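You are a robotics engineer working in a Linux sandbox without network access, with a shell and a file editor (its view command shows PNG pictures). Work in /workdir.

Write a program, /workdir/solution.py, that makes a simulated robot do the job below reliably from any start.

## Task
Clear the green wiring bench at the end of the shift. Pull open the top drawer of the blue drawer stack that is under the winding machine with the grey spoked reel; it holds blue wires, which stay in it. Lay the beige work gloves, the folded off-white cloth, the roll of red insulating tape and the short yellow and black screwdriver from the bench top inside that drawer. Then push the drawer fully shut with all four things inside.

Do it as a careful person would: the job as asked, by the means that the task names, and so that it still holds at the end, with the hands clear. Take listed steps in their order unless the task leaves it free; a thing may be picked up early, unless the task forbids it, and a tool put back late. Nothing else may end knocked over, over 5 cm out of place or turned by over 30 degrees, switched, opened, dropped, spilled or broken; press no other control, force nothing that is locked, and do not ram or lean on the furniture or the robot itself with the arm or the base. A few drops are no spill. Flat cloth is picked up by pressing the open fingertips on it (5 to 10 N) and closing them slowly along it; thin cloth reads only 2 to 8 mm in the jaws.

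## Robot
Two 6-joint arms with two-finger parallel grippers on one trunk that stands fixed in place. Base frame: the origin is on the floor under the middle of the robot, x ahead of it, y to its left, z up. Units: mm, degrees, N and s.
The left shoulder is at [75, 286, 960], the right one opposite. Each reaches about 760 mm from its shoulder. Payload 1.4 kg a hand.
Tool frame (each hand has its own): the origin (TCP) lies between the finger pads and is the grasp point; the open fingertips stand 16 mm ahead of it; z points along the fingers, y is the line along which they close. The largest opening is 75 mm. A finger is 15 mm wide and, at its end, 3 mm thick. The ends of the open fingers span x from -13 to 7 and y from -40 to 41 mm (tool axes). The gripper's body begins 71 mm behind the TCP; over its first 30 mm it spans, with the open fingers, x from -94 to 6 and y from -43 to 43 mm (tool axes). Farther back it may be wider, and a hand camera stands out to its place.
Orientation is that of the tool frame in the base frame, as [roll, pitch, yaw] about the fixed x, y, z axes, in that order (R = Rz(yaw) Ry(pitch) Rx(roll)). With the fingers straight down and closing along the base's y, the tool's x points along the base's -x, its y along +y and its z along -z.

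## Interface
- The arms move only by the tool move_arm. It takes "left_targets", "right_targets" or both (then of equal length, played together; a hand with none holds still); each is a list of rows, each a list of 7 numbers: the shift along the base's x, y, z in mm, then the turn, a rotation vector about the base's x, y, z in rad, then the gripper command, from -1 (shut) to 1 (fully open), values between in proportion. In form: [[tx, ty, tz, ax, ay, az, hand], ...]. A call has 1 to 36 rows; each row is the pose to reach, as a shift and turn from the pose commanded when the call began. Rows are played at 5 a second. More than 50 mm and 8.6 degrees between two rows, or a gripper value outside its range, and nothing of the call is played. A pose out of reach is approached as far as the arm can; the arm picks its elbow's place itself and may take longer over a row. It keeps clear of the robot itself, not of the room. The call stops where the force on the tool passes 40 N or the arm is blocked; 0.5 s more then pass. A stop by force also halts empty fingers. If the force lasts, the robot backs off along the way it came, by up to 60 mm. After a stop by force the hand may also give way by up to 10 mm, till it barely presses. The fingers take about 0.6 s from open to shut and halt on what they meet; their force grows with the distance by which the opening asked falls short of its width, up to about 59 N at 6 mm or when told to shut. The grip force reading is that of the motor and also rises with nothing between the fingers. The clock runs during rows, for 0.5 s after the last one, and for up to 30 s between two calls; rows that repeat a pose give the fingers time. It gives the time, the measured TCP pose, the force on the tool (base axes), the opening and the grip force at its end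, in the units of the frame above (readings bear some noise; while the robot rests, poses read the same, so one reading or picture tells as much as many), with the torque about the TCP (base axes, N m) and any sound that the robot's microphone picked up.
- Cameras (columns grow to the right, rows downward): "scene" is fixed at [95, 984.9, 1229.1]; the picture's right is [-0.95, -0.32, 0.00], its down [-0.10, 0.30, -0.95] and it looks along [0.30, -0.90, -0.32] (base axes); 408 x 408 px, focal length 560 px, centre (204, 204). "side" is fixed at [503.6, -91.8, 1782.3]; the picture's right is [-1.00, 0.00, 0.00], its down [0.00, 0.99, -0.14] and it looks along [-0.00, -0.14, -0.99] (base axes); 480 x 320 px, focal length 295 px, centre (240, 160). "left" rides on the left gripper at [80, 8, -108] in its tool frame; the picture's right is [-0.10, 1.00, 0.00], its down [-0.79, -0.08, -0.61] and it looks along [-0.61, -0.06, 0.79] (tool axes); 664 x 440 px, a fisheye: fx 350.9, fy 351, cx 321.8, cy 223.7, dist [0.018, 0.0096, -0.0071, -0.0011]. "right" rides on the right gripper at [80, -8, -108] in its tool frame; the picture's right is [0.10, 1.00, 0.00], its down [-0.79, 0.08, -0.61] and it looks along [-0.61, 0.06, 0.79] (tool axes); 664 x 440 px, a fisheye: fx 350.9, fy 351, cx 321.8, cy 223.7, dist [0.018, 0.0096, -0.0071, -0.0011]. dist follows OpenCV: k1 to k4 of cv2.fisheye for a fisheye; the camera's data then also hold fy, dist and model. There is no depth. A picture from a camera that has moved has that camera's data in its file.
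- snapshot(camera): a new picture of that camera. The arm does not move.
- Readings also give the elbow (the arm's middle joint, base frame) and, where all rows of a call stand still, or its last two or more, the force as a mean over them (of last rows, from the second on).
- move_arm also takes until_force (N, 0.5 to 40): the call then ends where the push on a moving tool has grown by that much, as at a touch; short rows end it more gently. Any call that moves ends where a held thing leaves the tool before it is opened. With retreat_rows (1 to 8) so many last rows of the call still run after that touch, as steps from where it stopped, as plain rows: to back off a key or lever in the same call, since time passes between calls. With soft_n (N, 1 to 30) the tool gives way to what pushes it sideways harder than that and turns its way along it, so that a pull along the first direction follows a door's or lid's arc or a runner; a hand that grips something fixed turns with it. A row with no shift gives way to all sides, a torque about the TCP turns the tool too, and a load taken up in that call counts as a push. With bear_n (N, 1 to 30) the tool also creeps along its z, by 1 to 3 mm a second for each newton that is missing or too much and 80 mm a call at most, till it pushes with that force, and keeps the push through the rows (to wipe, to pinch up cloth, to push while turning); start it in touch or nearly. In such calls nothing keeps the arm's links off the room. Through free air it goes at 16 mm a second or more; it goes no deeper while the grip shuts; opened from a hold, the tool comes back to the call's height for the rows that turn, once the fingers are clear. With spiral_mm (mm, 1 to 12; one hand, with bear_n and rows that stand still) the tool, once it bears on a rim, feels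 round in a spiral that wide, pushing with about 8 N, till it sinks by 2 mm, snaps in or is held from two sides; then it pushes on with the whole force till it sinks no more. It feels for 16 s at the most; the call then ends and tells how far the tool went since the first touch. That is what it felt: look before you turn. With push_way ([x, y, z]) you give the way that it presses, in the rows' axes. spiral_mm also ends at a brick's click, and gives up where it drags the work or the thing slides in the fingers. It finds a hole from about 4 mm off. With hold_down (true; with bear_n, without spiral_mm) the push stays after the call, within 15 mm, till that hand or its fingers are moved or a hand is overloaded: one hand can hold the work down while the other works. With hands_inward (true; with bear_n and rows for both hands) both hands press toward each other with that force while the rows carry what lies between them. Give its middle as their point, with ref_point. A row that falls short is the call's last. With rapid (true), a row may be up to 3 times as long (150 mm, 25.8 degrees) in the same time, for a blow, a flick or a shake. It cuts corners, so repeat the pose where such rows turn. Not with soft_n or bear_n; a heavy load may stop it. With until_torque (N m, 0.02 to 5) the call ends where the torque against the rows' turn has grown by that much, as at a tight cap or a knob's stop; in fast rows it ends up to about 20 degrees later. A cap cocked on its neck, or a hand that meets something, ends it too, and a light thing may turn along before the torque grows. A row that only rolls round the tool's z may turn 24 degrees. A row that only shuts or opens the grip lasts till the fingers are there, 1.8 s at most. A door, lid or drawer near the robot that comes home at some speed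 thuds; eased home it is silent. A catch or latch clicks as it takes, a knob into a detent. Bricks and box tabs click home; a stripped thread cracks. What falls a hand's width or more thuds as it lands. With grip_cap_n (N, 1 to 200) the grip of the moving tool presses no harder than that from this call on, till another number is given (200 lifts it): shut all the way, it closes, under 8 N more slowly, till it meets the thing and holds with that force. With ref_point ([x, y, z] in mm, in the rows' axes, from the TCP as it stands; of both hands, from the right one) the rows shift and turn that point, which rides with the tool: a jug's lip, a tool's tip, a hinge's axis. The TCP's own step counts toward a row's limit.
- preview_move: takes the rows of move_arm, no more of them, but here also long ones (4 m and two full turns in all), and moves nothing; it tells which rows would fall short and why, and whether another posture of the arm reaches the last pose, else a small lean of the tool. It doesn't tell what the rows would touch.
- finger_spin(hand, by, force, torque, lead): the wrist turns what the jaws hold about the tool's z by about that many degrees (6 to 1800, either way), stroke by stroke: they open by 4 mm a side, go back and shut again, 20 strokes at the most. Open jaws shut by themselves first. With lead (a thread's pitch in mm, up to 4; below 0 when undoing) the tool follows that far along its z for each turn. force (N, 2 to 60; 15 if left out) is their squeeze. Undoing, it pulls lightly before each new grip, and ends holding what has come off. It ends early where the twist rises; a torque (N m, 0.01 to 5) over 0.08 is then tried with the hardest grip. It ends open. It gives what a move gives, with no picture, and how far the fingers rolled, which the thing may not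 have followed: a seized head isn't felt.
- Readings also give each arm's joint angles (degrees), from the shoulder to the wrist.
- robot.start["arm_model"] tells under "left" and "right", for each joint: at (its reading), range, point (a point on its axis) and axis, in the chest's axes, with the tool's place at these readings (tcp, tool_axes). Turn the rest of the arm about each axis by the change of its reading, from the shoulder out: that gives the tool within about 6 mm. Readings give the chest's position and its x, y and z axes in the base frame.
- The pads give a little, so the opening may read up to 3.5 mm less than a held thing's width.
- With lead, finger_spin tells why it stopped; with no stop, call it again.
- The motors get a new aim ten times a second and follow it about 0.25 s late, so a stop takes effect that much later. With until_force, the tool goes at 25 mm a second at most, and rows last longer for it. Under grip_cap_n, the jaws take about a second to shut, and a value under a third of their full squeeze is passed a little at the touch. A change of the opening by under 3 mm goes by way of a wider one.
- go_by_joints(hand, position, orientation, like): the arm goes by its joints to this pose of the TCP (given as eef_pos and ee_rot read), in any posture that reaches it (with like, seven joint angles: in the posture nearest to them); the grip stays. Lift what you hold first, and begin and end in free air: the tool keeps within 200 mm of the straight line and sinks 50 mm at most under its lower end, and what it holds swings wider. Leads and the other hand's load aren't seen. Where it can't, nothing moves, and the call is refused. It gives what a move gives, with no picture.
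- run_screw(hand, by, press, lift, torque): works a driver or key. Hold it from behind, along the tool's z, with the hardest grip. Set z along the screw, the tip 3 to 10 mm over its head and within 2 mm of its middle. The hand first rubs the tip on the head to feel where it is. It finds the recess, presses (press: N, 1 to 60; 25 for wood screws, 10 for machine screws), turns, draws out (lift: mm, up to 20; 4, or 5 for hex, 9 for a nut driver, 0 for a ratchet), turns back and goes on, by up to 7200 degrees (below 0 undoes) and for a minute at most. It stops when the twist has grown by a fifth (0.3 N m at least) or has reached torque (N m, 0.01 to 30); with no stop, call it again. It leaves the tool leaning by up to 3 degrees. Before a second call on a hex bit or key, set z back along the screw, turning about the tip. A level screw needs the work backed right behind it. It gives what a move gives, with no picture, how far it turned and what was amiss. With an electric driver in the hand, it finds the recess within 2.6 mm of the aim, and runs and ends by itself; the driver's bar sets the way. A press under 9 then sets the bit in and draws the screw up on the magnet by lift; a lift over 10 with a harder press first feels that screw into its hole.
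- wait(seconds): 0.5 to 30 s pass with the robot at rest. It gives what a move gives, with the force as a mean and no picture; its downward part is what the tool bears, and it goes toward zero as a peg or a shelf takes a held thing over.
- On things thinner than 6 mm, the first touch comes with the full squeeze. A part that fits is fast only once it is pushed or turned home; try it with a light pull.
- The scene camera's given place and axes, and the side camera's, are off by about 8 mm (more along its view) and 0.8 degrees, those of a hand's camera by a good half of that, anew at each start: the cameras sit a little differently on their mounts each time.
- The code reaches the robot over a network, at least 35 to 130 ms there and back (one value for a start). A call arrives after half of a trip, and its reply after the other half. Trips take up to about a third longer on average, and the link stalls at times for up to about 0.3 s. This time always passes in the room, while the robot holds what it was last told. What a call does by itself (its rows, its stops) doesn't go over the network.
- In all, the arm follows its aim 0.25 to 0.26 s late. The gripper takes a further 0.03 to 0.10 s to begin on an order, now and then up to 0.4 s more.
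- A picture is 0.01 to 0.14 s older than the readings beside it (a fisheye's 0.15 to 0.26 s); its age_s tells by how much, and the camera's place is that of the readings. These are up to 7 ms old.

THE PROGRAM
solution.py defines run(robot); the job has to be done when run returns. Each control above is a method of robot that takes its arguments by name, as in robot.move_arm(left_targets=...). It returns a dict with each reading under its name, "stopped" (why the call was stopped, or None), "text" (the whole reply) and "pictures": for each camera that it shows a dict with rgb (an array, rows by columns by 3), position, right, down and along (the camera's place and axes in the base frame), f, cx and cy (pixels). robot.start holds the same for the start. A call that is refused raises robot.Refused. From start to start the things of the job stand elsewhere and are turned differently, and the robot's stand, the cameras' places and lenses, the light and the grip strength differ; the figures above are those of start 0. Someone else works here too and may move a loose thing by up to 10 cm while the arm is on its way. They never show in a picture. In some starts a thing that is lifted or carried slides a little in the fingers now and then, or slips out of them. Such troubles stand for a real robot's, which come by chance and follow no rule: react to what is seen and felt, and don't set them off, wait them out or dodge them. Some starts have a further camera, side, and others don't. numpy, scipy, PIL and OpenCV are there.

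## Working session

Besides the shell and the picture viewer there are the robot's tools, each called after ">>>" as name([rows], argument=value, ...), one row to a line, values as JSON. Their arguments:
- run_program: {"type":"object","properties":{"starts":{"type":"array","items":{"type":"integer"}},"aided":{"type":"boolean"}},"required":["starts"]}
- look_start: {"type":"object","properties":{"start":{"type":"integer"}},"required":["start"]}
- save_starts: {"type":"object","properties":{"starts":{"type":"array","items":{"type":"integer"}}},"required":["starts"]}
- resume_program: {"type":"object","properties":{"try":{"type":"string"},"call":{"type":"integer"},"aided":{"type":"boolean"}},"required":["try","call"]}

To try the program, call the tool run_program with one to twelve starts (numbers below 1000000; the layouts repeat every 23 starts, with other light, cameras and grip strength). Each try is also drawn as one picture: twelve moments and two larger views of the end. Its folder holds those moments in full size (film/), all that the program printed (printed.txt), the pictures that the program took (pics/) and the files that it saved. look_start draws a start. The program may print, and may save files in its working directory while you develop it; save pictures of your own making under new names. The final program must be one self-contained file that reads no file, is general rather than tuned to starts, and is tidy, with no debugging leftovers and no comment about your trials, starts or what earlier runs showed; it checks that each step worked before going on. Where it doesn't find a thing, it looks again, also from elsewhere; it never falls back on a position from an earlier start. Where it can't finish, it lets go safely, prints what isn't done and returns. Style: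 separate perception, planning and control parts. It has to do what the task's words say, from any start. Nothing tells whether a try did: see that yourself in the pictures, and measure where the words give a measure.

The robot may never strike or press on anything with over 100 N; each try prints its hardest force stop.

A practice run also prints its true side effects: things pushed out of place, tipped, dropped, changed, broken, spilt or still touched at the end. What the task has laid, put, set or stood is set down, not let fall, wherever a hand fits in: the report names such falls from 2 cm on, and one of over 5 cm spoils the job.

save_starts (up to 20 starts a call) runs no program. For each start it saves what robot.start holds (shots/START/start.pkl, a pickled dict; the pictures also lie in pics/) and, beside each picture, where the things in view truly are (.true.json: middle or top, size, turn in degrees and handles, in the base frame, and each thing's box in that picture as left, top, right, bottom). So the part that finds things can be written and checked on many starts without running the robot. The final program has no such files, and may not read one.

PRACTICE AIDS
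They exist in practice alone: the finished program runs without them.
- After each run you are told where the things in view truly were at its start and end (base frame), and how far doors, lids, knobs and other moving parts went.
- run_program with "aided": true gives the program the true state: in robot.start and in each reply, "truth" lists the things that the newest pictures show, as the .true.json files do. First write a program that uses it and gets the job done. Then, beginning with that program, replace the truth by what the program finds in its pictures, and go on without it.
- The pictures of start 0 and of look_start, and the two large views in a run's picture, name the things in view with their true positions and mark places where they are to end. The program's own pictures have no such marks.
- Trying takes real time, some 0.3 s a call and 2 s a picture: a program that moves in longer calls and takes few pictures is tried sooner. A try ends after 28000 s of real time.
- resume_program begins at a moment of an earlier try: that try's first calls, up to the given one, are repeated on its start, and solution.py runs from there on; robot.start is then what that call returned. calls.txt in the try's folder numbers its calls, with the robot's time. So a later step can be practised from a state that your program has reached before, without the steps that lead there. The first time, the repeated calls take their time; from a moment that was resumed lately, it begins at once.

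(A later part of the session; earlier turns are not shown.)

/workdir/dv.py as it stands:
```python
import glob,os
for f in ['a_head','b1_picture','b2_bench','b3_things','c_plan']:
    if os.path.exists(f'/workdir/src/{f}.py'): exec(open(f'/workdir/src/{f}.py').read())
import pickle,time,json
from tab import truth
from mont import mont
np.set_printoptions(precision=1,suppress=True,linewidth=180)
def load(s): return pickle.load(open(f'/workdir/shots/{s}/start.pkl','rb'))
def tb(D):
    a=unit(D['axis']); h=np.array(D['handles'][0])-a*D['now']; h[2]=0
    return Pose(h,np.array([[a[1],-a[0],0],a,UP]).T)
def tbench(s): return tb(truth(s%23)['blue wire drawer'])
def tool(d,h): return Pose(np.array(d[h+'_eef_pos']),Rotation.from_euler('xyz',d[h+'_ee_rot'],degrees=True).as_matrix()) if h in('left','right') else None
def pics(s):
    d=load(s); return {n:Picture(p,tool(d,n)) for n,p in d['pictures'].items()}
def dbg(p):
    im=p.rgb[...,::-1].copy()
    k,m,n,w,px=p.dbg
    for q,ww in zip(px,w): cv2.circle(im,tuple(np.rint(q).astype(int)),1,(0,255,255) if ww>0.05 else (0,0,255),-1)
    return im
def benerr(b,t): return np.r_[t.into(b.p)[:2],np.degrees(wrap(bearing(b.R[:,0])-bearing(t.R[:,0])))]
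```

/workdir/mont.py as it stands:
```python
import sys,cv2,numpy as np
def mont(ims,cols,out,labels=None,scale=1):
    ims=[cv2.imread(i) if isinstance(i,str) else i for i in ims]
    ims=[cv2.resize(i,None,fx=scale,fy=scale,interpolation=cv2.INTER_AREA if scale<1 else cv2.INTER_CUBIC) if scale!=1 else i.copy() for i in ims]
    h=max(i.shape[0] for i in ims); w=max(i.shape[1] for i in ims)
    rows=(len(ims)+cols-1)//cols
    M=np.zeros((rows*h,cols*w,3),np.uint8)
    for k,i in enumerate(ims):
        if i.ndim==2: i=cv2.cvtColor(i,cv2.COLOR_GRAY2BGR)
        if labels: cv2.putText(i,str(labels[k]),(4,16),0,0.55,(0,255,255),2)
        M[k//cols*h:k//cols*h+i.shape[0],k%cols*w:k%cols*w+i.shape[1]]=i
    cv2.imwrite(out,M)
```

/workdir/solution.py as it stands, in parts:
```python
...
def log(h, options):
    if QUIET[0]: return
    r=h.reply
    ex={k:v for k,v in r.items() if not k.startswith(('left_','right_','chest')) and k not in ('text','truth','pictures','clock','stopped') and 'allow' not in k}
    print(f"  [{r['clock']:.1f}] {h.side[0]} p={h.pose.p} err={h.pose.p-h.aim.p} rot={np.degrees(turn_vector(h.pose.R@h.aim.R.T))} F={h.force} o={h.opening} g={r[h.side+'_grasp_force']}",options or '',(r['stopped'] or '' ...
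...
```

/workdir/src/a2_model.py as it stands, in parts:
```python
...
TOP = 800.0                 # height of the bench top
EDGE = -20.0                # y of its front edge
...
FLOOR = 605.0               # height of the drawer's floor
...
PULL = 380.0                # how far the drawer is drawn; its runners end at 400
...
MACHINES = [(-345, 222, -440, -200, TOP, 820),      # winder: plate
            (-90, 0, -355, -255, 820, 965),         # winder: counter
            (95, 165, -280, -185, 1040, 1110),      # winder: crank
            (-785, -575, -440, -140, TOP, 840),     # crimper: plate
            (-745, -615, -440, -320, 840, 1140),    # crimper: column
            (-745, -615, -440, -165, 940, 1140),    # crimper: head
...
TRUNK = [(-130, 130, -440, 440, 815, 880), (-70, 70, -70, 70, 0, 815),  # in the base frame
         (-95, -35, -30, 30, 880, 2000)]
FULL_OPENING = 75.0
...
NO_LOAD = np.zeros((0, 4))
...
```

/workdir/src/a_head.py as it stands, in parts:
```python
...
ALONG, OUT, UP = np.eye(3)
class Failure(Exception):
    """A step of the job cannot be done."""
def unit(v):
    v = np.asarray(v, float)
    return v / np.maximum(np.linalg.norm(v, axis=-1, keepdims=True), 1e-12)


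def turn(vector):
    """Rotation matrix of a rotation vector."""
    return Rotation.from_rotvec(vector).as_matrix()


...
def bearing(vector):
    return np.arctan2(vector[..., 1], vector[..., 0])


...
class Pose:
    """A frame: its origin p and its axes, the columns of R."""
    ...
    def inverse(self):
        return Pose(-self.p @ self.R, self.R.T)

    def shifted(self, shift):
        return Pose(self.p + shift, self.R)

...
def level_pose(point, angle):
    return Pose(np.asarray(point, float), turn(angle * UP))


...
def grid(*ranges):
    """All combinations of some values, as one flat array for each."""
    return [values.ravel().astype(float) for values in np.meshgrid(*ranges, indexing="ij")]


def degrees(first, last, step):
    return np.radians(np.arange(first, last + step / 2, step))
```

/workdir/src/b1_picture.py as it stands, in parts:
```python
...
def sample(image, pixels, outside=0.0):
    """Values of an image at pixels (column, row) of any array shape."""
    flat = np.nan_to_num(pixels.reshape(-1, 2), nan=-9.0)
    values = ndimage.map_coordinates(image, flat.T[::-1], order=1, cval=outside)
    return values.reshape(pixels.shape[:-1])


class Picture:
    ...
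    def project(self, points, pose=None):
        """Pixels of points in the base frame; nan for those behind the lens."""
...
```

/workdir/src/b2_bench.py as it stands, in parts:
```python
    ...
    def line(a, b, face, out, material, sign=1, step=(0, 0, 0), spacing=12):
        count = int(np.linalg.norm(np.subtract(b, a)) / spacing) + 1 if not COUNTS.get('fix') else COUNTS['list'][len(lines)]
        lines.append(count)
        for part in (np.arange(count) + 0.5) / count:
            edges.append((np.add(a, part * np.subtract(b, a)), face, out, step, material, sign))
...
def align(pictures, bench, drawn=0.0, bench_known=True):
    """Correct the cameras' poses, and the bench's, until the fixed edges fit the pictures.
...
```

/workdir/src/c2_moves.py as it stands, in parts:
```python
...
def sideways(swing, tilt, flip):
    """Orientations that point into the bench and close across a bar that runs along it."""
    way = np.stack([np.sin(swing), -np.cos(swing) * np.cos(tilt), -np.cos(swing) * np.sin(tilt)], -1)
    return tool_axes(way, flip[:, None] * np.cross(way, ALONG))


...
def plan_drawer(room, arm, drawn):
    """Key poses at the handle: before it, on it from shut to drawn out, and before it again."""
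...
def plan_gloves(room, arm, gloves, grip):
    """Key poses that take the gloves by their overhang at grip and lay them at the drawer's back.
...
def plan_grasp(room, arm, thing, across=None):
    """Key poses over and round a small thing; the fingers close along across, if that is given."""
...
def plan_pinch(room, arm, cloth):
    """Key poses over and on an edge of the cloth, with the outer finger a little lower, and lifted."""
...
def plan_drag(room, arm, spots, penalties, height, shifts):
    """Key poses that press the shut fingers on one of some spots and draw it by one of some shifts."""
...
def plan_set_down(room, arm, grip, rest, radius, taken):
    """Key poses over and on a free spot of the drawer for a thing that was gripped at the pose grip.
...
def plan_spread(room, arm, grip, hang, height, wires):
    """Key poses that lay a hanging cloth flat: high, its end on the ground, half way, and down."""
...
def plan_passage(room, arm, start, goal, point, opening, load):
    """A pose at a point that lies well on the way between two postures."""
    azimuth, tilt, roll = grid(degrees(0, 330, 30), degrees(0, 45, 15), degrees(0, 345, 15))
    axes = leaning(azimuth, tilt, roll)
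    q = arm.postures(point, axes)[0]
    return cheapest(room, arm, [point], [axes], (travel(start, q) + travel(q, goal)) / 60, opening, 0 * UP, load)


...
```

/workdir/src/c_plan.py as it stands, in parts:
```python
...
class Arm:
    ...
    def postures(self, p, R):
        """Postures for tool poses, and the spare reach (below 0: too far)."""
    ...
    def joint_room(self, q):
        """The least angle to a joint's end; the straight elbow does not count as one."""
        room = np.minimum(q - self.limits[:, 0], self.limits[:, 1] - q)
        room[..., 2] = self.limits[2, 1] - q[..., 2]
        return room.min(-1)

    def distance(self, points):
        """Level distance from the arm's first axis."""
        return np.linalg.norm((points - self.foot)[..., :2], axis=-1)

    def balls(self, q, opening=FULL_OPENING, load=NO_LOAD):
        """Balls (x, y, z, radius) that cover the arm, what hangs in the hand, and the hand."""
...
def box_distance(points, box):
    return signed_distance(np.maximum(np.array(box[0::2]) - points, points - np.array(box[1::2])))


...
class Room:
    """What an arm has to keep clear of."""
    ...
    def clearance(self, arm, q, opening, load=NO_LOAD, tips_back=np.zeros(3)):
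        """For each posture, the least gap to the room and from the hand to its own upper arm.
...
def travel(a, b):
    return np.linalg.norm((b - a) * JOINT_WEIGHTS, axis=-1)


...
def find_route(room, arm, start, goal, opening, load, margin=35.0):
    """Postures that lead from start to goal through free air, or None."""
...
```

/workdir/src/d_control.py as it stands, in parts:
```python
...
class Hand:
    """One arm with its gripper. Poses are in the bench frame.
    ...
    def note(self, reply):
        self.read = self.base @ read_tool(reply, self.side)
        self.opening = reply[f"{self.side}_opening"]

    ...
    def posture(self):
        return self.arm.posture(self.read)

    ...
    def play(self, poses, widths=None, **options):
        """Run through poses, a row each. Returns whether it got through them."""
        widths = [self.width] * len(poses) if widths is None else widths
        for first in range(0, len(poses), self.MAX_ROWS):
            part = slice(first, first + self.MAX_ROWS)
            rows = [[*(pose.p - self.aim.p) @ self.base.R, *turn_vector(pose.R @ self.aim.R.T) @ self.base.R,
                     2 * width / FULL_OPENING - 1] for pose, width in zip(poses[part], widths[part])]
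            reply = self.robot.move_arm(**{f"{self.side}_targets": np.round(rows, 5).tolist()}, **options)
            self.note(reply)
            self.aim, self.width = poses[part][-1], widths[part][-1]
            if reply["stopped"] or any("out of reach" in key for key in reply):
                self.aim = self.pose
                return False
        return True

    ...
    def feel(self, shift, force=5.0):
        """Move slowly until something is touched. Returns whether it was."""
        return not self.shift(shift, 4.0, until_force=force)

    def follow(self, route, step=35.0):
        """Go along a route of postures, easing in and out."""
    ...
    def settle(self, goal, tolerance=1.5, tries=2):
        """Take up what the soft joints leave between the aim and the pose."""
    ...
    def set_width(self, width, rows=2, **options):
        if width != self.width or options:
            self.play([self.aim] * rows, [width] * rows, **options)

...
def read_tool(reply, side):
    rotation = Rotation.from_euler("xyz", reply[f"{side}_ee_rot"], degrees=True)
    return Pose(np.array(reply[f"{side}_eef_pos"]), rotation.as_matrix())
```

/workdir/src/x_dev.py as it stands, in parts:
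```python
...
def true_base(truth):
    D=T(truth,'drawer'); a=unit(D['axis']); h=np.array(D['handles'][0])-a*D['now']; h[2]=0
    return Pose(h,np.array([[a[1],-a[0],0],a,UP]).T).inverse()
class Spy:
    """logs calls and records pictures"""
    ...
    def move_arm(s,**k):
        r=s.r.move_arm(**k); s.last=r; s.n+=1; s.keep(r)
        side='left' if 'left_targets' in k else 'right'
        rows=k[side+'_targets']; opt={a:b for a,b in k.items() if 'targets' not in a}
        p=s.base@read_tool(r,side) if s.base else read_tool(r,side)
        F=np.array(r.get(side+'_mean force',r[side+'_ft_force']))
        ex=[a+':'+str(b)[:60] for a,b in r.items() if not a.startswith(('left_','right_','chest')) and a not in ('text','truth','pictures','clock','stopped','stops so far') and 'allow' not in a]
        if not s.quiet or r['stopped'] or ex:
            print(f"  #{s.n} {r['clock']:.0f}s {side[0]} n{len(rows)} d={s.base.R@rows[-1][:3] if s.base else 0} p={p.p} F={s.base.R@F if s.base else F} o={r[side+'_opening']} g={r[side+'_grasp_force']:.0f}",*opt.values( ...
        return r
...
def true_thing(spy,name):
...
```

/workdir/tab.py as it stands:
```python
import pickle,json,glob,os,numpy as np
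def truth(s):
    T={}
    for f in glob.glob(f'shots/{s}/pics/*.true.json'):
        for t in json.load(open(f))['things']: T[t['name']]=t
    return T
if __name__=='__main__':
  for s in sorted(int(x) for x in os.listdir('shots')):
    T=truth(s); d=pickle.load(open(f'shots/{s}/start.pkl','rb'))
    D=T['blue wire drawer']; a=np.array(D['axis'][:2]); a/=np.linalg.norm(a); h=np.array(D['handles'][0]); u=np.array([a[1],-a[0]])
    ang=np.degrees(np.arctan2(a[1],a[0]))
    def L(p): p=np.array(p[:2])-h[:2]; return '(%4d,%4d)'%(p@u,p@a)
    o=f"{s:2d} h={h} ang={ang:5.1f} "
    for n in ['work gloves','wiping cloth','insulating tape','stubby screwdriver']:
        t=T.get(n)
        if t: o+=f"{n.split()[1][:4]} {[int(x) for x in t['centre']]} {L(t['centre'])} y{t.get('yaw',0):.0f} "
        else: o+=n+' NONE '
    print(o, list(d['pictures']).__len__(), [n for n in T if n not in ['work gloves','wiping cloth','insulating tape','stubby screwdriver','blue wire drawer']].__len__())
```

```bash
cd /workdir
cat > src/b0_thing.py <<'E'
@dataclass
class Thing:
    """A loose thing as seen: its middle (of the screwdriver: the handle's), its long axis, its rim."""
    middle: np.ndarray
    axis: np.ndarray
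    outline: np.ndarray

    @property
    def pose(self):
        return level_pose(self.middle, bearing(self.axis))

    @property
    def box(self):
        low, high = self.outline.min(0), self.outline.max(0)
        ground = TOP if self.middle[2] > TOP else FLOOR
        return low[0], high[0], low[1], high[1], ground, 2 * self.middle[2] - ground


E
cat > src/e_job.py <<'E'
# =============================================================================
# The job
# =============================================================================

class Job:
    def __init__(self, robot, base):
        self.robot, self.base = robot, base
        self.hands = [Hand(robot, side, base) for side in ("left", "right")]
        self.drawn = 0.0
        self.things = {}        # on the bench, as last seen
        self.laid = []          # boxes round what was laid in the drawer
        self.wires = []

    # ---- going about

    def other(self, hand):
        return self.hands[hand is self.hands[0]]

    @staticmethod
    def rest_posture(hand):
        return np.radians([75 if hand.side == "left" else -75, 105, 100, 80, 0, 0])

    def room(self, hand, without=None, alone=False):
        other = self.other(hand)
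        return Room(self.base, self.drawn, [thing.box for name, thing in self.things.items() if name != without],
                    other.arm.balls(self.rest_posture(other) if alone else other.posture))

    def choose(self, planner, without=None):
        """The hand with the best plan, and its key poses. The other hand goes to rest."""
        plans = [(hand, planner(self.room(hand, without, alone=True), hand.arm)) for hand in self.hands]
        plans = [(hand, plan) for hand, plan in plans if plan]
        if not plans:
            return None, None
        hand, plan = min(plans, key=lambda pair: pair[1].cost)
        print('   plan', hand.side, round(plan.cost, 2), np.degrees(hand.arm.posture(plan.poses[1 % len(plan.poses)])))
        self.rest(self.other(hand))
        return hand, plan.poses

    def rest(self, hand):
        if travel(hand.posture, self.rest_posture(hand)) > 40:
            self.go(hand, hand.arm.pose(self.rest_posture(hand)))

    def go(self, hand, *poses):
        """Go through free air by way of some poses."""
        room, route = self.room(hand), [hand.posture]
        for pose in poses:
            leg = find_route(room, hand.arm, route[-1], hand.arm.posture(pose), hand.opening, hand.load)
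            if leg is None:
                raise Failure(f"there is no free way for the {hand.side} arm")
            route += leg[1:]
        return hand.follow(route)

    # ---- the drawer

    def open_drawer(self):
        hand, poses = self.choose(lambda room, arm: plan_drawer(room, arm, PULL))
        self.go(hand, poses[0])
        hand.set_width(56)
        self.look(hand)
        hand.along([poses[1]], 8)
        hand.settle(poses[1])
        hand.grip(30)
        before = hand.pose.p
        hand.along(poses[2:-1], 14)
        self.drawn = (hand.pose.p - before)[1]
        hand.set_width(56)
        hand.along([poses[-1]])
        self.look(hand)

    def shut_drawer(self):
        hand, poses = self.choose(lambda room, arm: plan_drawer(room, arm, self.drawn))
        self.go(hand, poses[-1])
        hand.set_width(56)
        self.look(hand)
        hand.along([poses[-2]], 8)
        hand.settle(poses[-2])
        hand.grip(30)
        hand.along(poses[-3:1:-1] + [poses[1].shifted(25 * OUT)], 14)
        hand.feel(-60 * OUT, 8)
        self.drawn = 0
        hand.set_width(56)
        hand.shift(-50 * hand.aim.R[:, 2])
        self.look(hand)
        self.rest(hand)

    # ---- the things

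    def close_in(self, hand, name, on, heights):
        """Come down over the pose on, following the thing as it is seen."""
        planned = self.things[name]
        hold = planned.pose.inverse() @ on
        for height in heights:
            self.look(hand)
            on = self.things[name].pose @ hold
            hand.along([on.shifted(height * UP)])
            hand.settle(on.shifted(height * UP))
        return on

    def lay_gloves(self):
        gloves = self.things["gloves"]
        hand, poses = self.choose(lambda room, arm: plan_gloves(room, arm, gloves, gloves.middle[0] + 12), "gloves")
        before, on, lifted, along, out, hanging, down, back, clear = poses
        self.go(hand, before)
        hand.set_width(62)
        self.look(hand)
        hand.settle(before)
        hand.feel(on.p - before.p - 20 * OUT, 4)
        hand.settle(Pose(np.array([on.p[0], hand.pose.p[1] + 3, on.p[2]]), on.R))
        hand.grip(200)
        self.show('gloves')
        hand.along([hand.aim.shifted(25 * UP), lifted], 10)
        self.show('gloves'); self.look(hand); self.robot.snapshot(camera='scene')
        hand.along([along], 18)
        self.show('gloves')
        hand.along([out, hanging.shifted(20 * UP)], 15)
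        self.show('gloves'); self.look(hand); self.robot.snapshot(camera='scene')
        hand.feel(-60 * UP, 3)
        self.show('gloves')
        start = hand.aim
        pivot = np.array([start.p[0], start.p[1] - 110, FLOOR + 35])
        parts = np.linspace(0, 1, 15)[1:]
        hand.play([start.toward(down, part).shifted(12 * np.sin(np.pi * part) * OUT) for part in parts],
                  list(30 + 36 * parts))
        self.show('gloves')
        hand.along([back], 5)
        hand.along([clear])
        self.show('gloves')
        self.look(hand)
        del self.things["gloves"]
        self.laid.append((-95, 175, -20, 120, FLOOR, FLOOR + 26))

    def drag(self, name, spots, penalties, height, reach):
        thing = self.things[name]

        def planner(room, arm):
            shifts = np.stack([*grid(np.arange(-240, 241, 20), np.arange(-40, 241, 20)), np.zeros(25 * 15)], -1)
            ends = thing.outline + shifts[:, None]
            fine = (arm.distance(thing.middle + shifts) < reach) & (ends[..., 1].max(1) < EDGE - 15)
            sweep = thing.outline + shifts[:, None, None] * np.linspace(0.2, 1, 5)[:, None, None]
            for box in MACHINES + room.things:
                fine &= box_distance(sweep, box).min((1, 2)) > 4
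            shifts = shifts[fine]
            shifts = shifts[np.argsort(np.linalg.norm(shifts, axis=1))[:6]]
            return plan_drag(room, arm, spots, penalties, height, shifts) if len(shifts) else None

        hand, poses = self.choose(planner, name)
        if not hand:
            raise Failure(f"the {name} is out of reach")
        view, over, on, end, up = poses
        hand.set_width(0)
        self.go(hand, view)
        shift = end.p - on.p
        self.close_in(hand, name, on, (25,))
        self.look(hand)
        hand.feel(-40 * UP, 3)
        hand.shift(-4 * UP)
        self.look(hand)
        hand.shift(shift, 8)
        self.look(hand); self.show(name)
        hand.shift(60 * UP)
        self.look(hand); self.show(name)

    def lay_small(self, name):
        for _ in range(3):
            thing = self.things[name]
            across = np.cross(UP, thing.axis) if name == "screwdriver" else None
            hand, poses = self.choose(lambda room, arm: plan_grasp(room, arm, thing, across), name)
            if hand:
                break
            toward = unit((self.hands[1].arm.foot - thing.middle) * [1, 1, 0])
            self.drag(name, thing.middle + np.array([0, 8, 16, 24])[:, None] * toward, np.array([0, 1, 3, 5]), TOP + 12, 590)
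        over, on = poses
        self.go(hand, over)
        hand.set_width(FULL_OPENING)
        on = self.close_in(hand, name, on, (35, 25))
        hand.feel(-25 * UP)
        self.look(hand)
        hand.grip(25)
        grip = hand.pose
        self.show(name)
        hand.shift(60 * UP, 12)
        self.look(hand); self.show(name)
        del self.things[name]
        rest = grip.p[2] - TOP + FLOOR
        plan = plan_set_down(self.room(hand), hand.arm, grip, rest, 40, self.wires + self.laid)
        over, on = plan.poses
        print('   set down', plan.cost, on.p, np.degrees(hand.arm.posture(on)))
        self.carry(hand, over, np.array([[0, 0, -5, 32.0]]))
        hand.along([on.shifted(60 * UP)])
        hand.feel(-75 * UP, 4)
        self.show(name)
        hand.set_width(min(hand.opening + 16, FULL_OPENING), 3)
        hand.shift(40 * UP, 8)
        hand.along([over])
        self.show(name)
        self.look(hand)
        self.laid.append((on.p[0] - 35, on.p[0] + 35, on.p[1] - 35, on.p[1] + 35, FLOOR, FLOOR + 30))

    def carry(self, hand, goal, load):
        """Take what is held to a pose over the drawer, keeping over the bench or the drawer."""
        hand.load = load
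        corner = np.array([np.clip(hand.pose.p[0], -170, 170), EDGE - 30, goal.p[2] + 10])
        plan = plan_passage(self.room(hand), hand.arm, hand.posture, hand.arm.posture(goal), corner, hand.opening, load)
        self.go(hand, *(plan.poses if plan else []), goal)
        hand.load = NO_LOAD
        hand.settle(goal, 4, 1)

    def lay_cloth(self):
        for _ in range(3):
            cloth = self.things["cloth"]
            hand, poses = self.choose(lambda room, arm: plan_pinch(room, arm, cloth), "cloth")
            if hand:
                break
            toward = unit((self.hands[1].arm.foot - cloth.middle) * [1, 1, 0])
            self.drag("cloth", cloth.middle + np.array([25, 35, 45, 53])[:, None] * toward, np.array([0, 0.3, 1, 2]), TOP + 6, 620)
        over, on = poses
        self.go(hand, over)
        hand.set_width(FULL_OPENING)
        on = self.close_in(hand, "cloth", on, (20,))
        self.look(hand)
        hand.feel(-40 * UP, 5)
        hand.shift(-15 * UP, 5)
        hand.play([hand.aim] * 12, list(np.linspace(FULL_OPENING, 0, 12)), grip_cap_n=200)
        grip = hand.pose
        self.show("cloth")
        hand.along([hand.aim.shifted(40 * UP), hand.aim.shifted(110 * UP + 10 * OUT), hand.aim.shifted(160 * UP + 50 * OUT)], 12)
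        self.show("cloth"); self.look(hand)
        del self.things["cloth"]
        plan = plan_spread(self.room(hand), hand.arm, grip, 115, FLOOR + 26, self.wires)
        high, touching, half, down = plan.poses
        print('   spread', plan.cost, touching.p, down.p, np.degrees(hand.arm.posture(down)))
        self.carry(hand, high, np.array([[0, 0, -30, 45.0], [0, 0, -80, 45]]))
        self.show("cloth"); self.look(hand)
        hand.along([touching], 15)
        self.show("cloth"); self.look(hand)
        hand.along([half, down], 10)
        self.show("cloth")
        hand.feel(-45 * UP, 3)
        hand.shift(6 * UP)
        hand.set_width(40, 4)
        self.show("cloth"); self.look(hand)
        forward = unit((down.p - touching.p) * [1, 1, 0])
        hand.along([hand.aim.shifted(40 * UP + 10 * forward), half.shifted(130 * UP)], 15)
        self.show("cloth"); self.look(hand)


E
cat > e4.py <<'E'
class Aided(Job):
    def look(self,hand):
        self.robot.snapshot(camera=hand.side)
        for n in self.things: self.things[n]=true_thing(self.robot,n)
    def show(self,n): show(self.robot,n)
def run(robot):
    spy=Spy(robot); spy.base=true_base(robot.start['truth'])
    job=Aided(spy,spy.base)
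    job.things={n:true_thing(spy,n) for n in ('gloves','cloth','tape','screwdriver')}
    try:
        for name,step in [('open',job.open_drawer),('gloves',job.lay_gloves),('cloth',job.lay_cloth),('tape',lambda:job.lay_small('tape')),('screwdriver',lambda:job.lay_small('screwdriver')),('shut',job.shut_drawer)]:
            print('==',name,job.drawn); spy.tag=name
            if name=='gloves': job.wires=[(-142,142,job.drawn-212,job.drawn-106,FLOOR,611)]
            step()
    finally: save()
E
cat > mk.sh <<'E'
cat src/a_head.py src/a2_model.py src/b0_thing.py src/c_plan.py src/c2_moves.py src/d_control.py src/e_job.py src/x_dev.py $1 > solution.py
E
sh mk.sh e4.py
cat > fake.py <<'E'
"""kinematic stand-in for the robot, to try the planning offline"""
import sys,pickle,copy
exec(open('solution.py').read())
from tab import truth
class Fake:
    class Refused(Exception): pass
    def __init__(s,n):
        s.start=pickle.load(open(f'shots/{n}/start.pkl','rb')); s.start['truth']=list(truth(n).values())
        s.r={k:v for k,v in s.start.items() if k.startswith(('left_','right_','clock'))}; s.r['stopped']=None
    def move_arm(s,**k):
        side='left' if 'left_targets' in k else 'right'; rows=np.array(k[side+'_targets'])
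        assert len(rows)<=36 and np.linalg.norm(np.diff(np.vstack([np.zeros(7),rows])[:,:3],axis=0),axis=1).max()<=50
        Rs=Rotation.from_rotvec(np.vstack([np.zeros(7),rows])[:,3:6]); assert (Rs[1:]*Rs[:-1].inv()).magnitude().max()<0.15
        P=read_tool(s.r,side); row=rows[-1].copy()
        if 'until_force' in k: row[:3]-=unit(row[:3])*min(18,np.linalg.norm(row[:3])*.4)
        s.r=dict(s.r); s.r[side+'_eef_pos']=P.p+row[:3]; s.r[side+'_ee_rot']=Rotation.from_matrix(turn(row[3:6])@P.R).as_euler('xyz',degrees=True)
        s.r[side+'_opening']=(row[6]+1)*37.5; s.r['clock']+=len(rows)*.2+.5
        return s.r
    def snapshot(s,camera): return dict(pictures={camera:None})
if __name__=='__main__':
    import io,contextlib,traceback
    def save(): pass
    def show(a,b): pass
    for n in eval(sys.argv[1]):
        f=io.StringIO(); t0=time.time()
        with contextlib.redirect_stdout(f):
            try: run(Fake(n))
            except Exception as e: print('   ERR',repr(e),traceback.format_exc().splitlines()[-4:-1])
        print(n,'%.0fs'%(time.time()-t0)); print('\n'.join(l for l in f.getvalue().splitlines() if not l.startswith(('  #','=='))))
E
python fake.py "[4,0,2]"
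```

```text
4 8s
   plan left 1.44 [-15.8  -1.1  45.7 -24.3 -42.6 -78.8]
   plan left 2.79 [-57.5  25.5  89.1 -55.   22.4 -91.9]
   plan right 1.01 [-40.3  51.8  84.1  50.2  21.9  97.2]
   spread 1.7236394432300073 [-156.   77.  746.] [-55.2 100.4 656. ] [  48.3    9.    41.3   58.3  -23.  -100.6]
   plan right 1.12 [17.9 34.6 50.2 39.5 -1.7  2.4]
   set down 3.3404769463140527 [-90.  160.  635.1] [ 35.7  18.2  61.1  43.1  34.8 -83. ]
   plan right 0.33 [-33.6  73.7 109.8  44.8   4.2 -24.5]
   set down 3.409425425994456 [-105.   80.  635.] [31.3 17.9 57.6 46.9 -9.4 69.8]
   plan left 1.44 [-15.8  -1.1  45.7 -24.3 -42.6 -78.8]
0 4s
   plan left 1.2 [-14.5  -2.6  41.8 -21.3 -43.8 -78.1]
   plan left 3.07 [-65.7  13.9  63.1 -42.4  50.6  87.2]
   ERR Failure('there is no free way for the left arm') ['  File "<string>", line 956, in run', '  File "<string>", line 750, in lay_gloves', '  File "<string>", line 696, in go']
2 0s
   ERR TypeError("'NoneType' object is not subscriptable") ['         ~~~^^^^^^^^^', '  File "<string>", line 956, in run', '  File "<string>", line 704, in open_drawer']
```

```bash
cd /workdir; cat > t6.py <<'E'
from fake import *
def setup(n):
    spy=Spy(Fake(n)); spy.base=true_base(spy.start['truth']); job=Aided(spy,spy.base)
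    job.things={n:true_thing(spy,n) for n in ('gloves','cloth','tape','screwdriver')}
    return job
if __name__=='__main__':
  job=setup(2)
  print(np.degrees(job.hands[0].arm.limits).T, job.base.p)
  for hand in job.hands:
    arm=hand.arm; room=job.room(hand,alone=True)
    x, swing, tilt, more, flip = grid((-35, 0, 35), degrees(-60, 60, 15), degrees(10, 45, 7),degrees(0, 30, 10), (-1, 1))
    parts = np.array([0, 0, 0.25, 0.5, 0.75, 1, 1]); drawn=380
    axes = [sideways(swing, tilt + part * more, flip) for part in parts]
    points = [x[:, None] * ALONG + part * drawn * OUT + HANDLE * UP for part in parts]
    points[0] = points[0] - 55 * axes[0][..., 2]; points[-1] = points[-1] - 45 * axes[-1][..., 2]
    p=np.stack(points,1); R=np.stack(axes,1); q,sp=arm.postures(p,R); j=arm.joint_room(q)
    g=replace(room,drawn=parts*drawn).clearance(arm,q,56,NO_LOAD,25*OUT)
    ok=(sp>1)&(j>0.05)&(g>8)
    n=np.cumprod(ok,1).sum(1)
    print(hand.side,ok.sum(0),np.bincount(n))
    for i in np.argsort(-(np.minimum(np.minimum(sp,g),j*200)).min(1))[:4]:
        print(x[i],np.degrees([swing[i],tilt[i],more[i]]),flip[i],sp[i],np.degrees(j[i]),g[i])
E
python t6.py
```

```text
[[-173.   -28.   -11.8  -74.2  -88.  -118. ]
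 [ 148.   178.   161.2  101.8   88.   118. ]] [-190.  531.    0.]
left [684 368 159  51   0   2   7] [612 420 110 104  50]
35.0 [-60.  17.   0.] -1.0 [118.4 104.6 181.1 248.9 263.  240.4 223.1] [10.9 16.8 14.   9.6  7.1 27.7 30.7] [ 10.5 -15.8 -15.8 -15.8 -15.8 -15.8   5.7]
35.0 [-60.  10.  10.] -1.0 [116.5 100.1 177.6 247.9 263.6 245.1 227.7] [ 9.6 16.2  7.1  8.1  7.4 28.8 32. ] [ 14.1 -13.  -14.  -15.  -16.  -16.9   4.3]
35.0 [-60.  24.   0.] -1.0 [114.  105.1 182.4 248.7 269.  251.  233.6] [12.7 17.6 15.2 11.6 10.5 30.2 33.6] [  7.  -18.1 -18.1 -18.1 -18.1 -18.1   2.4]
0.0 [-60.  24.   0.] -1.0 [128.3 110.9 188.9 257.7 312.5 279.4 255.7] [15.8 21.4 17.4  2.3  4.5 21.6 30.8] [  7.  -18.1 -18.1 -18.1 -18.1 -18.1   2.4]
right [476 184 195  50   0   0   0] [820 300  43  95  38]
35.0 [60. 17.  0.] 1.0 [ 42.6  -5.8  54.5 103.8 139.2 158.1 192.7] [ 16.8   1.1  15.2   9.6  -0.6  -5.5 -14.6] [ 10.5 -20.  -24.1 -24.1 -24.1 -57.2 -58.5]
-35.0 [ 0. 38.  0.] -1.0 [ -7.6 -33.3   7.8  32.4  36.7  20.6  14.1] [21.1 17.7 27.1 37.3 36.4 32.4 21.3] [ 11.6   5.1   6.5   6.5 -52.2 -51.9 -61.1]
-35.0 [15. 45. 30.] -1.0 [ 43.5   5.7  44.4  72.9  91.4 100.1 112.6] [45.5 26.8 43.6 52.1 57.3 60.  65.4] [ 49.4   0.8  -7.  -15.2 -23.5 -61.8 -54.1]
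35.0 [15. 45. 30.] -1.0 [-16.  -51.6 -17.6   7.2  23.   30.3  42.7] [23.1 19.5 21.3 32.2 41.  44.4 50. ] [ 16.4   9.1  -2.9 -15.2 -23.5 -61.8 -54.1]
```

```bash
cd /workdir; ls shots/2/pics shots/15/pics shots/18/pics shots/25/pics| grep png; cat > t7.py <<'E'
from dv import *
exec(open('src/a2_model.py').read())
ims=[]
def drawbox(im,p,b,sc):
    c=np.array(list(itertools.product(b[0:2],b[2:4],b[4:6])),float)
    for i in range(8):
        for j in range(i):
            if (c[i]!=c[j]).sum()==1:
                px=p.project(np.linspace(c[i],c[j],30))*sc+sc/2
                px=px[np.isfinite(px).all(1)&(np.abs(px)<5000).all(1)]
                if len(px)>1: cv2.polylines(im,[px.astype(np.int32)],False,(0,255,255),1)
for s in (2,25,15):
    P=pics(s)
    for n in ('scene','side'):
        if n not in P: continue
        p=P[n]; im=cv2.resize((255*(p.rgb[...,::-1]/255.)**0.7).astype(np.uint8),None,fx=1.6,fy=1.6,interpolation=cv2.INTER_CUBIC)
        for b in TRUNK: drawbox(im,p,b,1.6)
        ims.append(im)
mont(ims[:4],2,'v/a.png')
E
python t7.py
```

```text
000_left.png
000_right.png
000_scene.png
000_side.png
000_left.png
000_right.png
000_scene.png
000_side.png
000_left.png
000_right.png
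000_scene.png
000_side.png
000_left.png
000_right.png
000_scene.png
000_side.pngTraceback (most recent call last):
  File "/workdir/t7.py", line 1, in <module>
    from dv import *
  File "/workdir/dv.py", line 3, in <module>
    if os.path.exists(f'/workdir/src/{f}.py'): exec(open(f'/workdir/src/{f}.py').read())
                                               ~~~~^^^^^^^^^^^^^^^^^^^^^^^^^^^^^^^^^^^^^
  File "<string>", line 5, in <module>
  File "<string>", line 84, in Arm
NameError: name 'FULL_OPENING' is not defined
```

View /workdir/v/a.png

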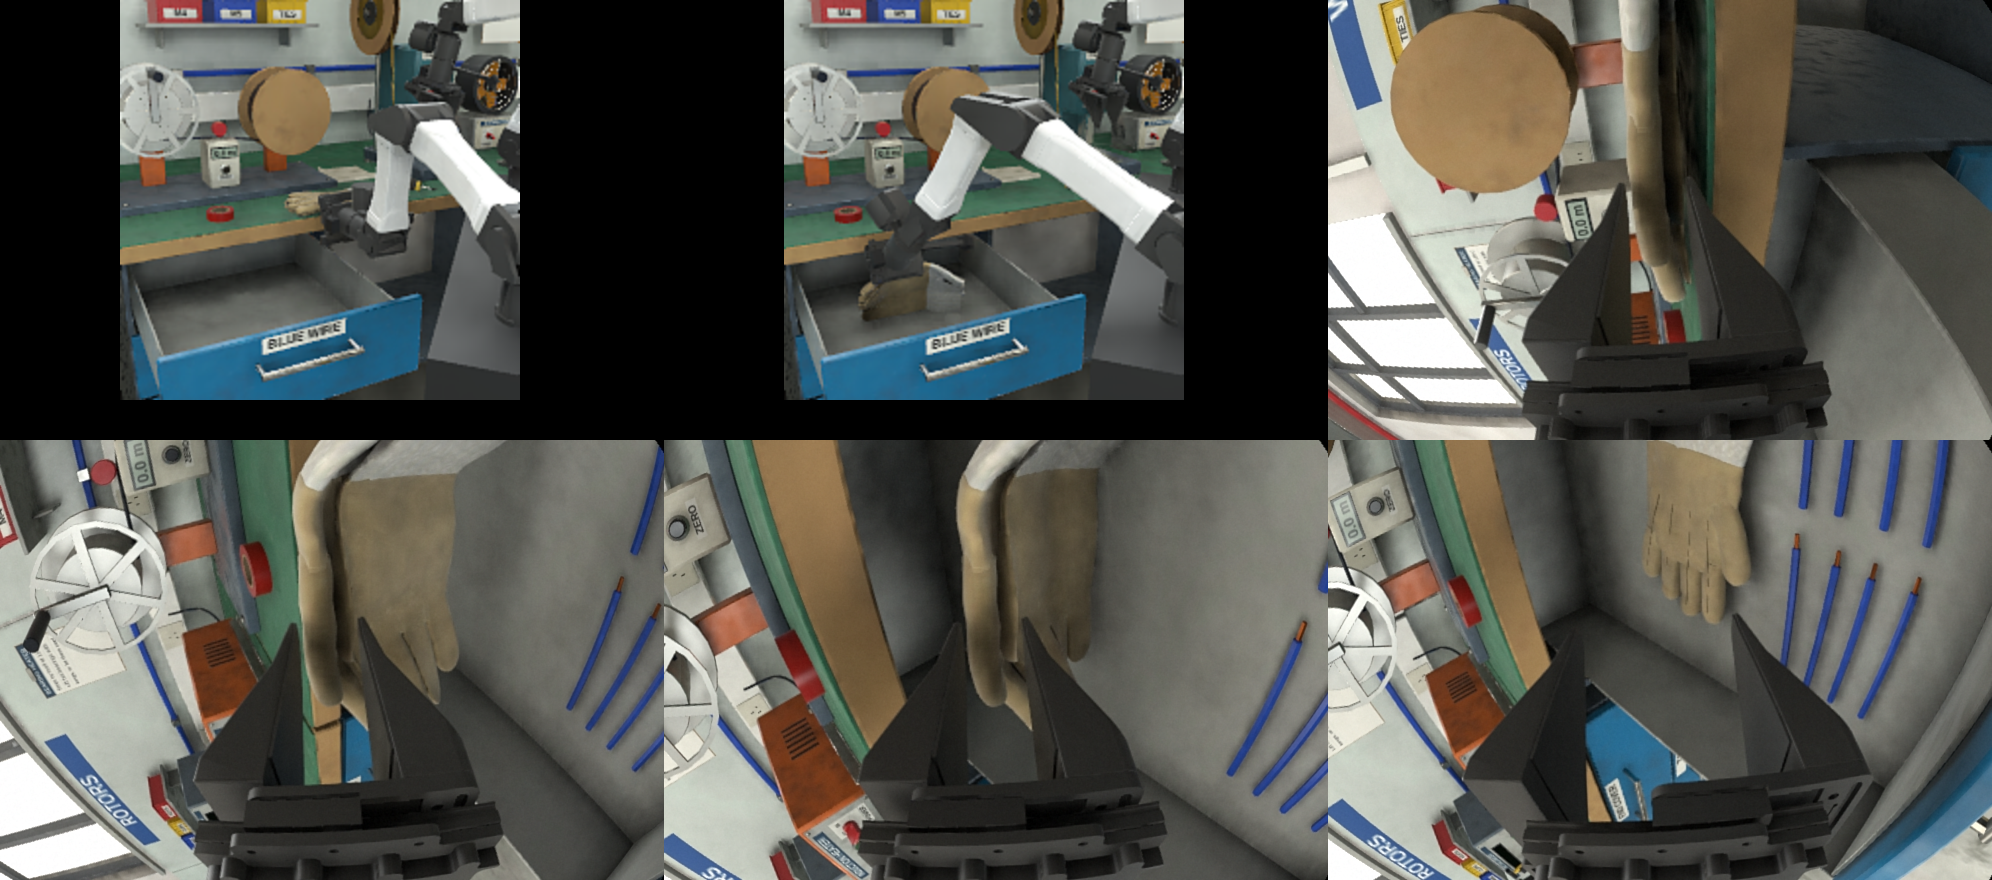

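```bash
cd /workdir; sed -i "s/\['a_head','b1_picture'/['a_head','a2_model','b0_thing','b1_picture'/" dv.py; rm v/a.png; python t7.py
```

```text
(no output)
```

View /workdir/v/a.png

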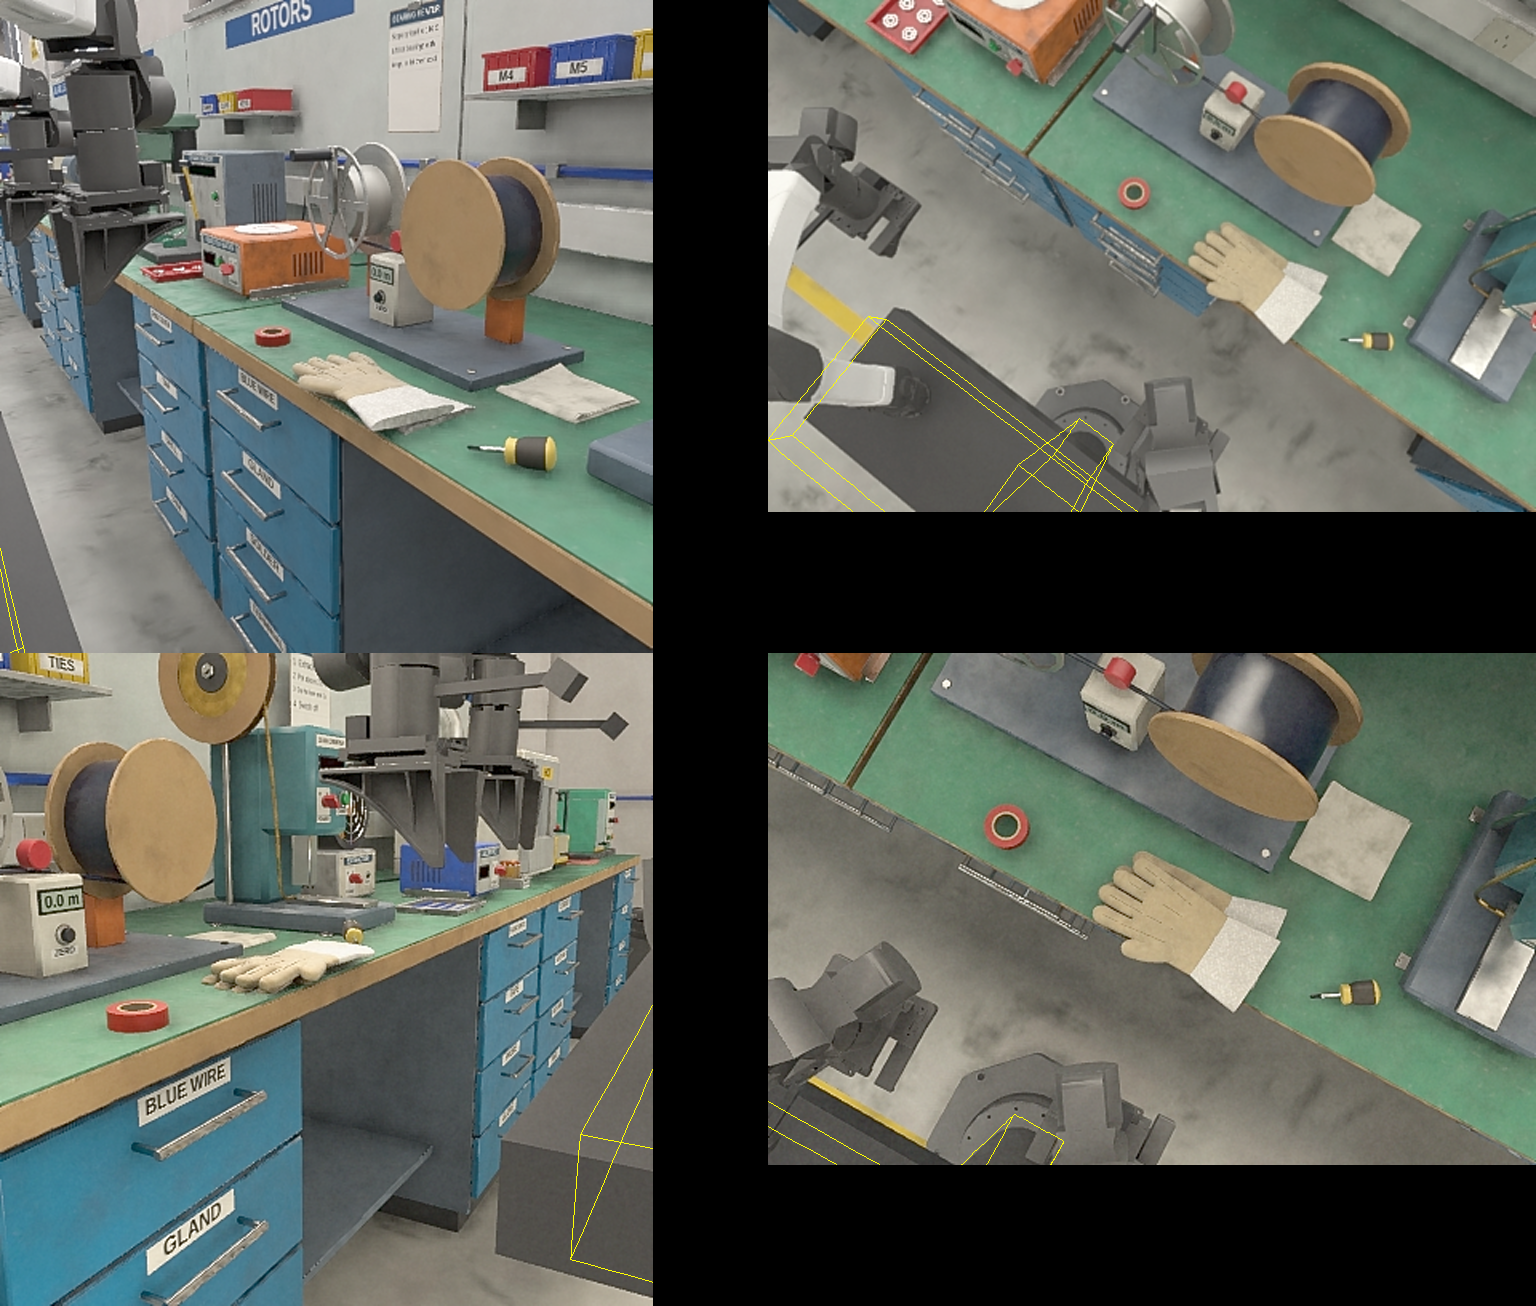

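```bash
cd /workdir; cat > t8.py <<'E'
from dv import *
al={}
for s in range(40):
    P=pics(s); t=tbench(s)
    for n in ('scene','side'):
        if n in P: align([P[n]],t); al[s,n]=P[n]
def avg(pts,sel):
    acc=np.zeros(pts.shape);w=np.zeros(pts.shape[:2]); st=[]
    for k,p in al.items():
        if not sel(k,p): continue
        px=p.project(pts); v=sample(p.light,px,np.nan); v=v/np.median(p.light)
        g=np.hypot(*np.gradient(np.log(v))); st.append(np.minimum(g,0.06))
    return np.nan_to_num(np.nanmean(st,0))/0.04*255
ims=[]
ys,xs=np.meshgrid(np.arange(550,-550,-2.),np.arange(250,-200,-2.))
import warnings; warnings.simplefilter('ignore')
for z in (860,880,900):
  for cam in ('scene','side'):
    im=avg(np.stack([xs,ys,z+0*xs],-1),lambda k,p:k[1]==cam).clip(0,255).astype(np.uint8); im=cv2.cvtColor(im,cv2.COLOR_GRAY2BGR)
    for x in range(-100,250,50): cv2.line(im,(0,(250-x)//2),(12,(250-x)//2),(0,255,255)); cv2.putText(im,str(x),(14,(250-x)//2+4),0,.35,(0,255,255))
    for y in range(-500,550,100): cv2.line(im,((550-y)//2,0),((550-y)//2,10),(0,255,255)); cv2.putText(im,str(y),((550-y)//2-10,22),0,.35,(0,255,255))
    ims.append(im)
mont(ims,2,'v/a.png',scale=1.5)
E
python t8.py
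```

```text
(no output)
```

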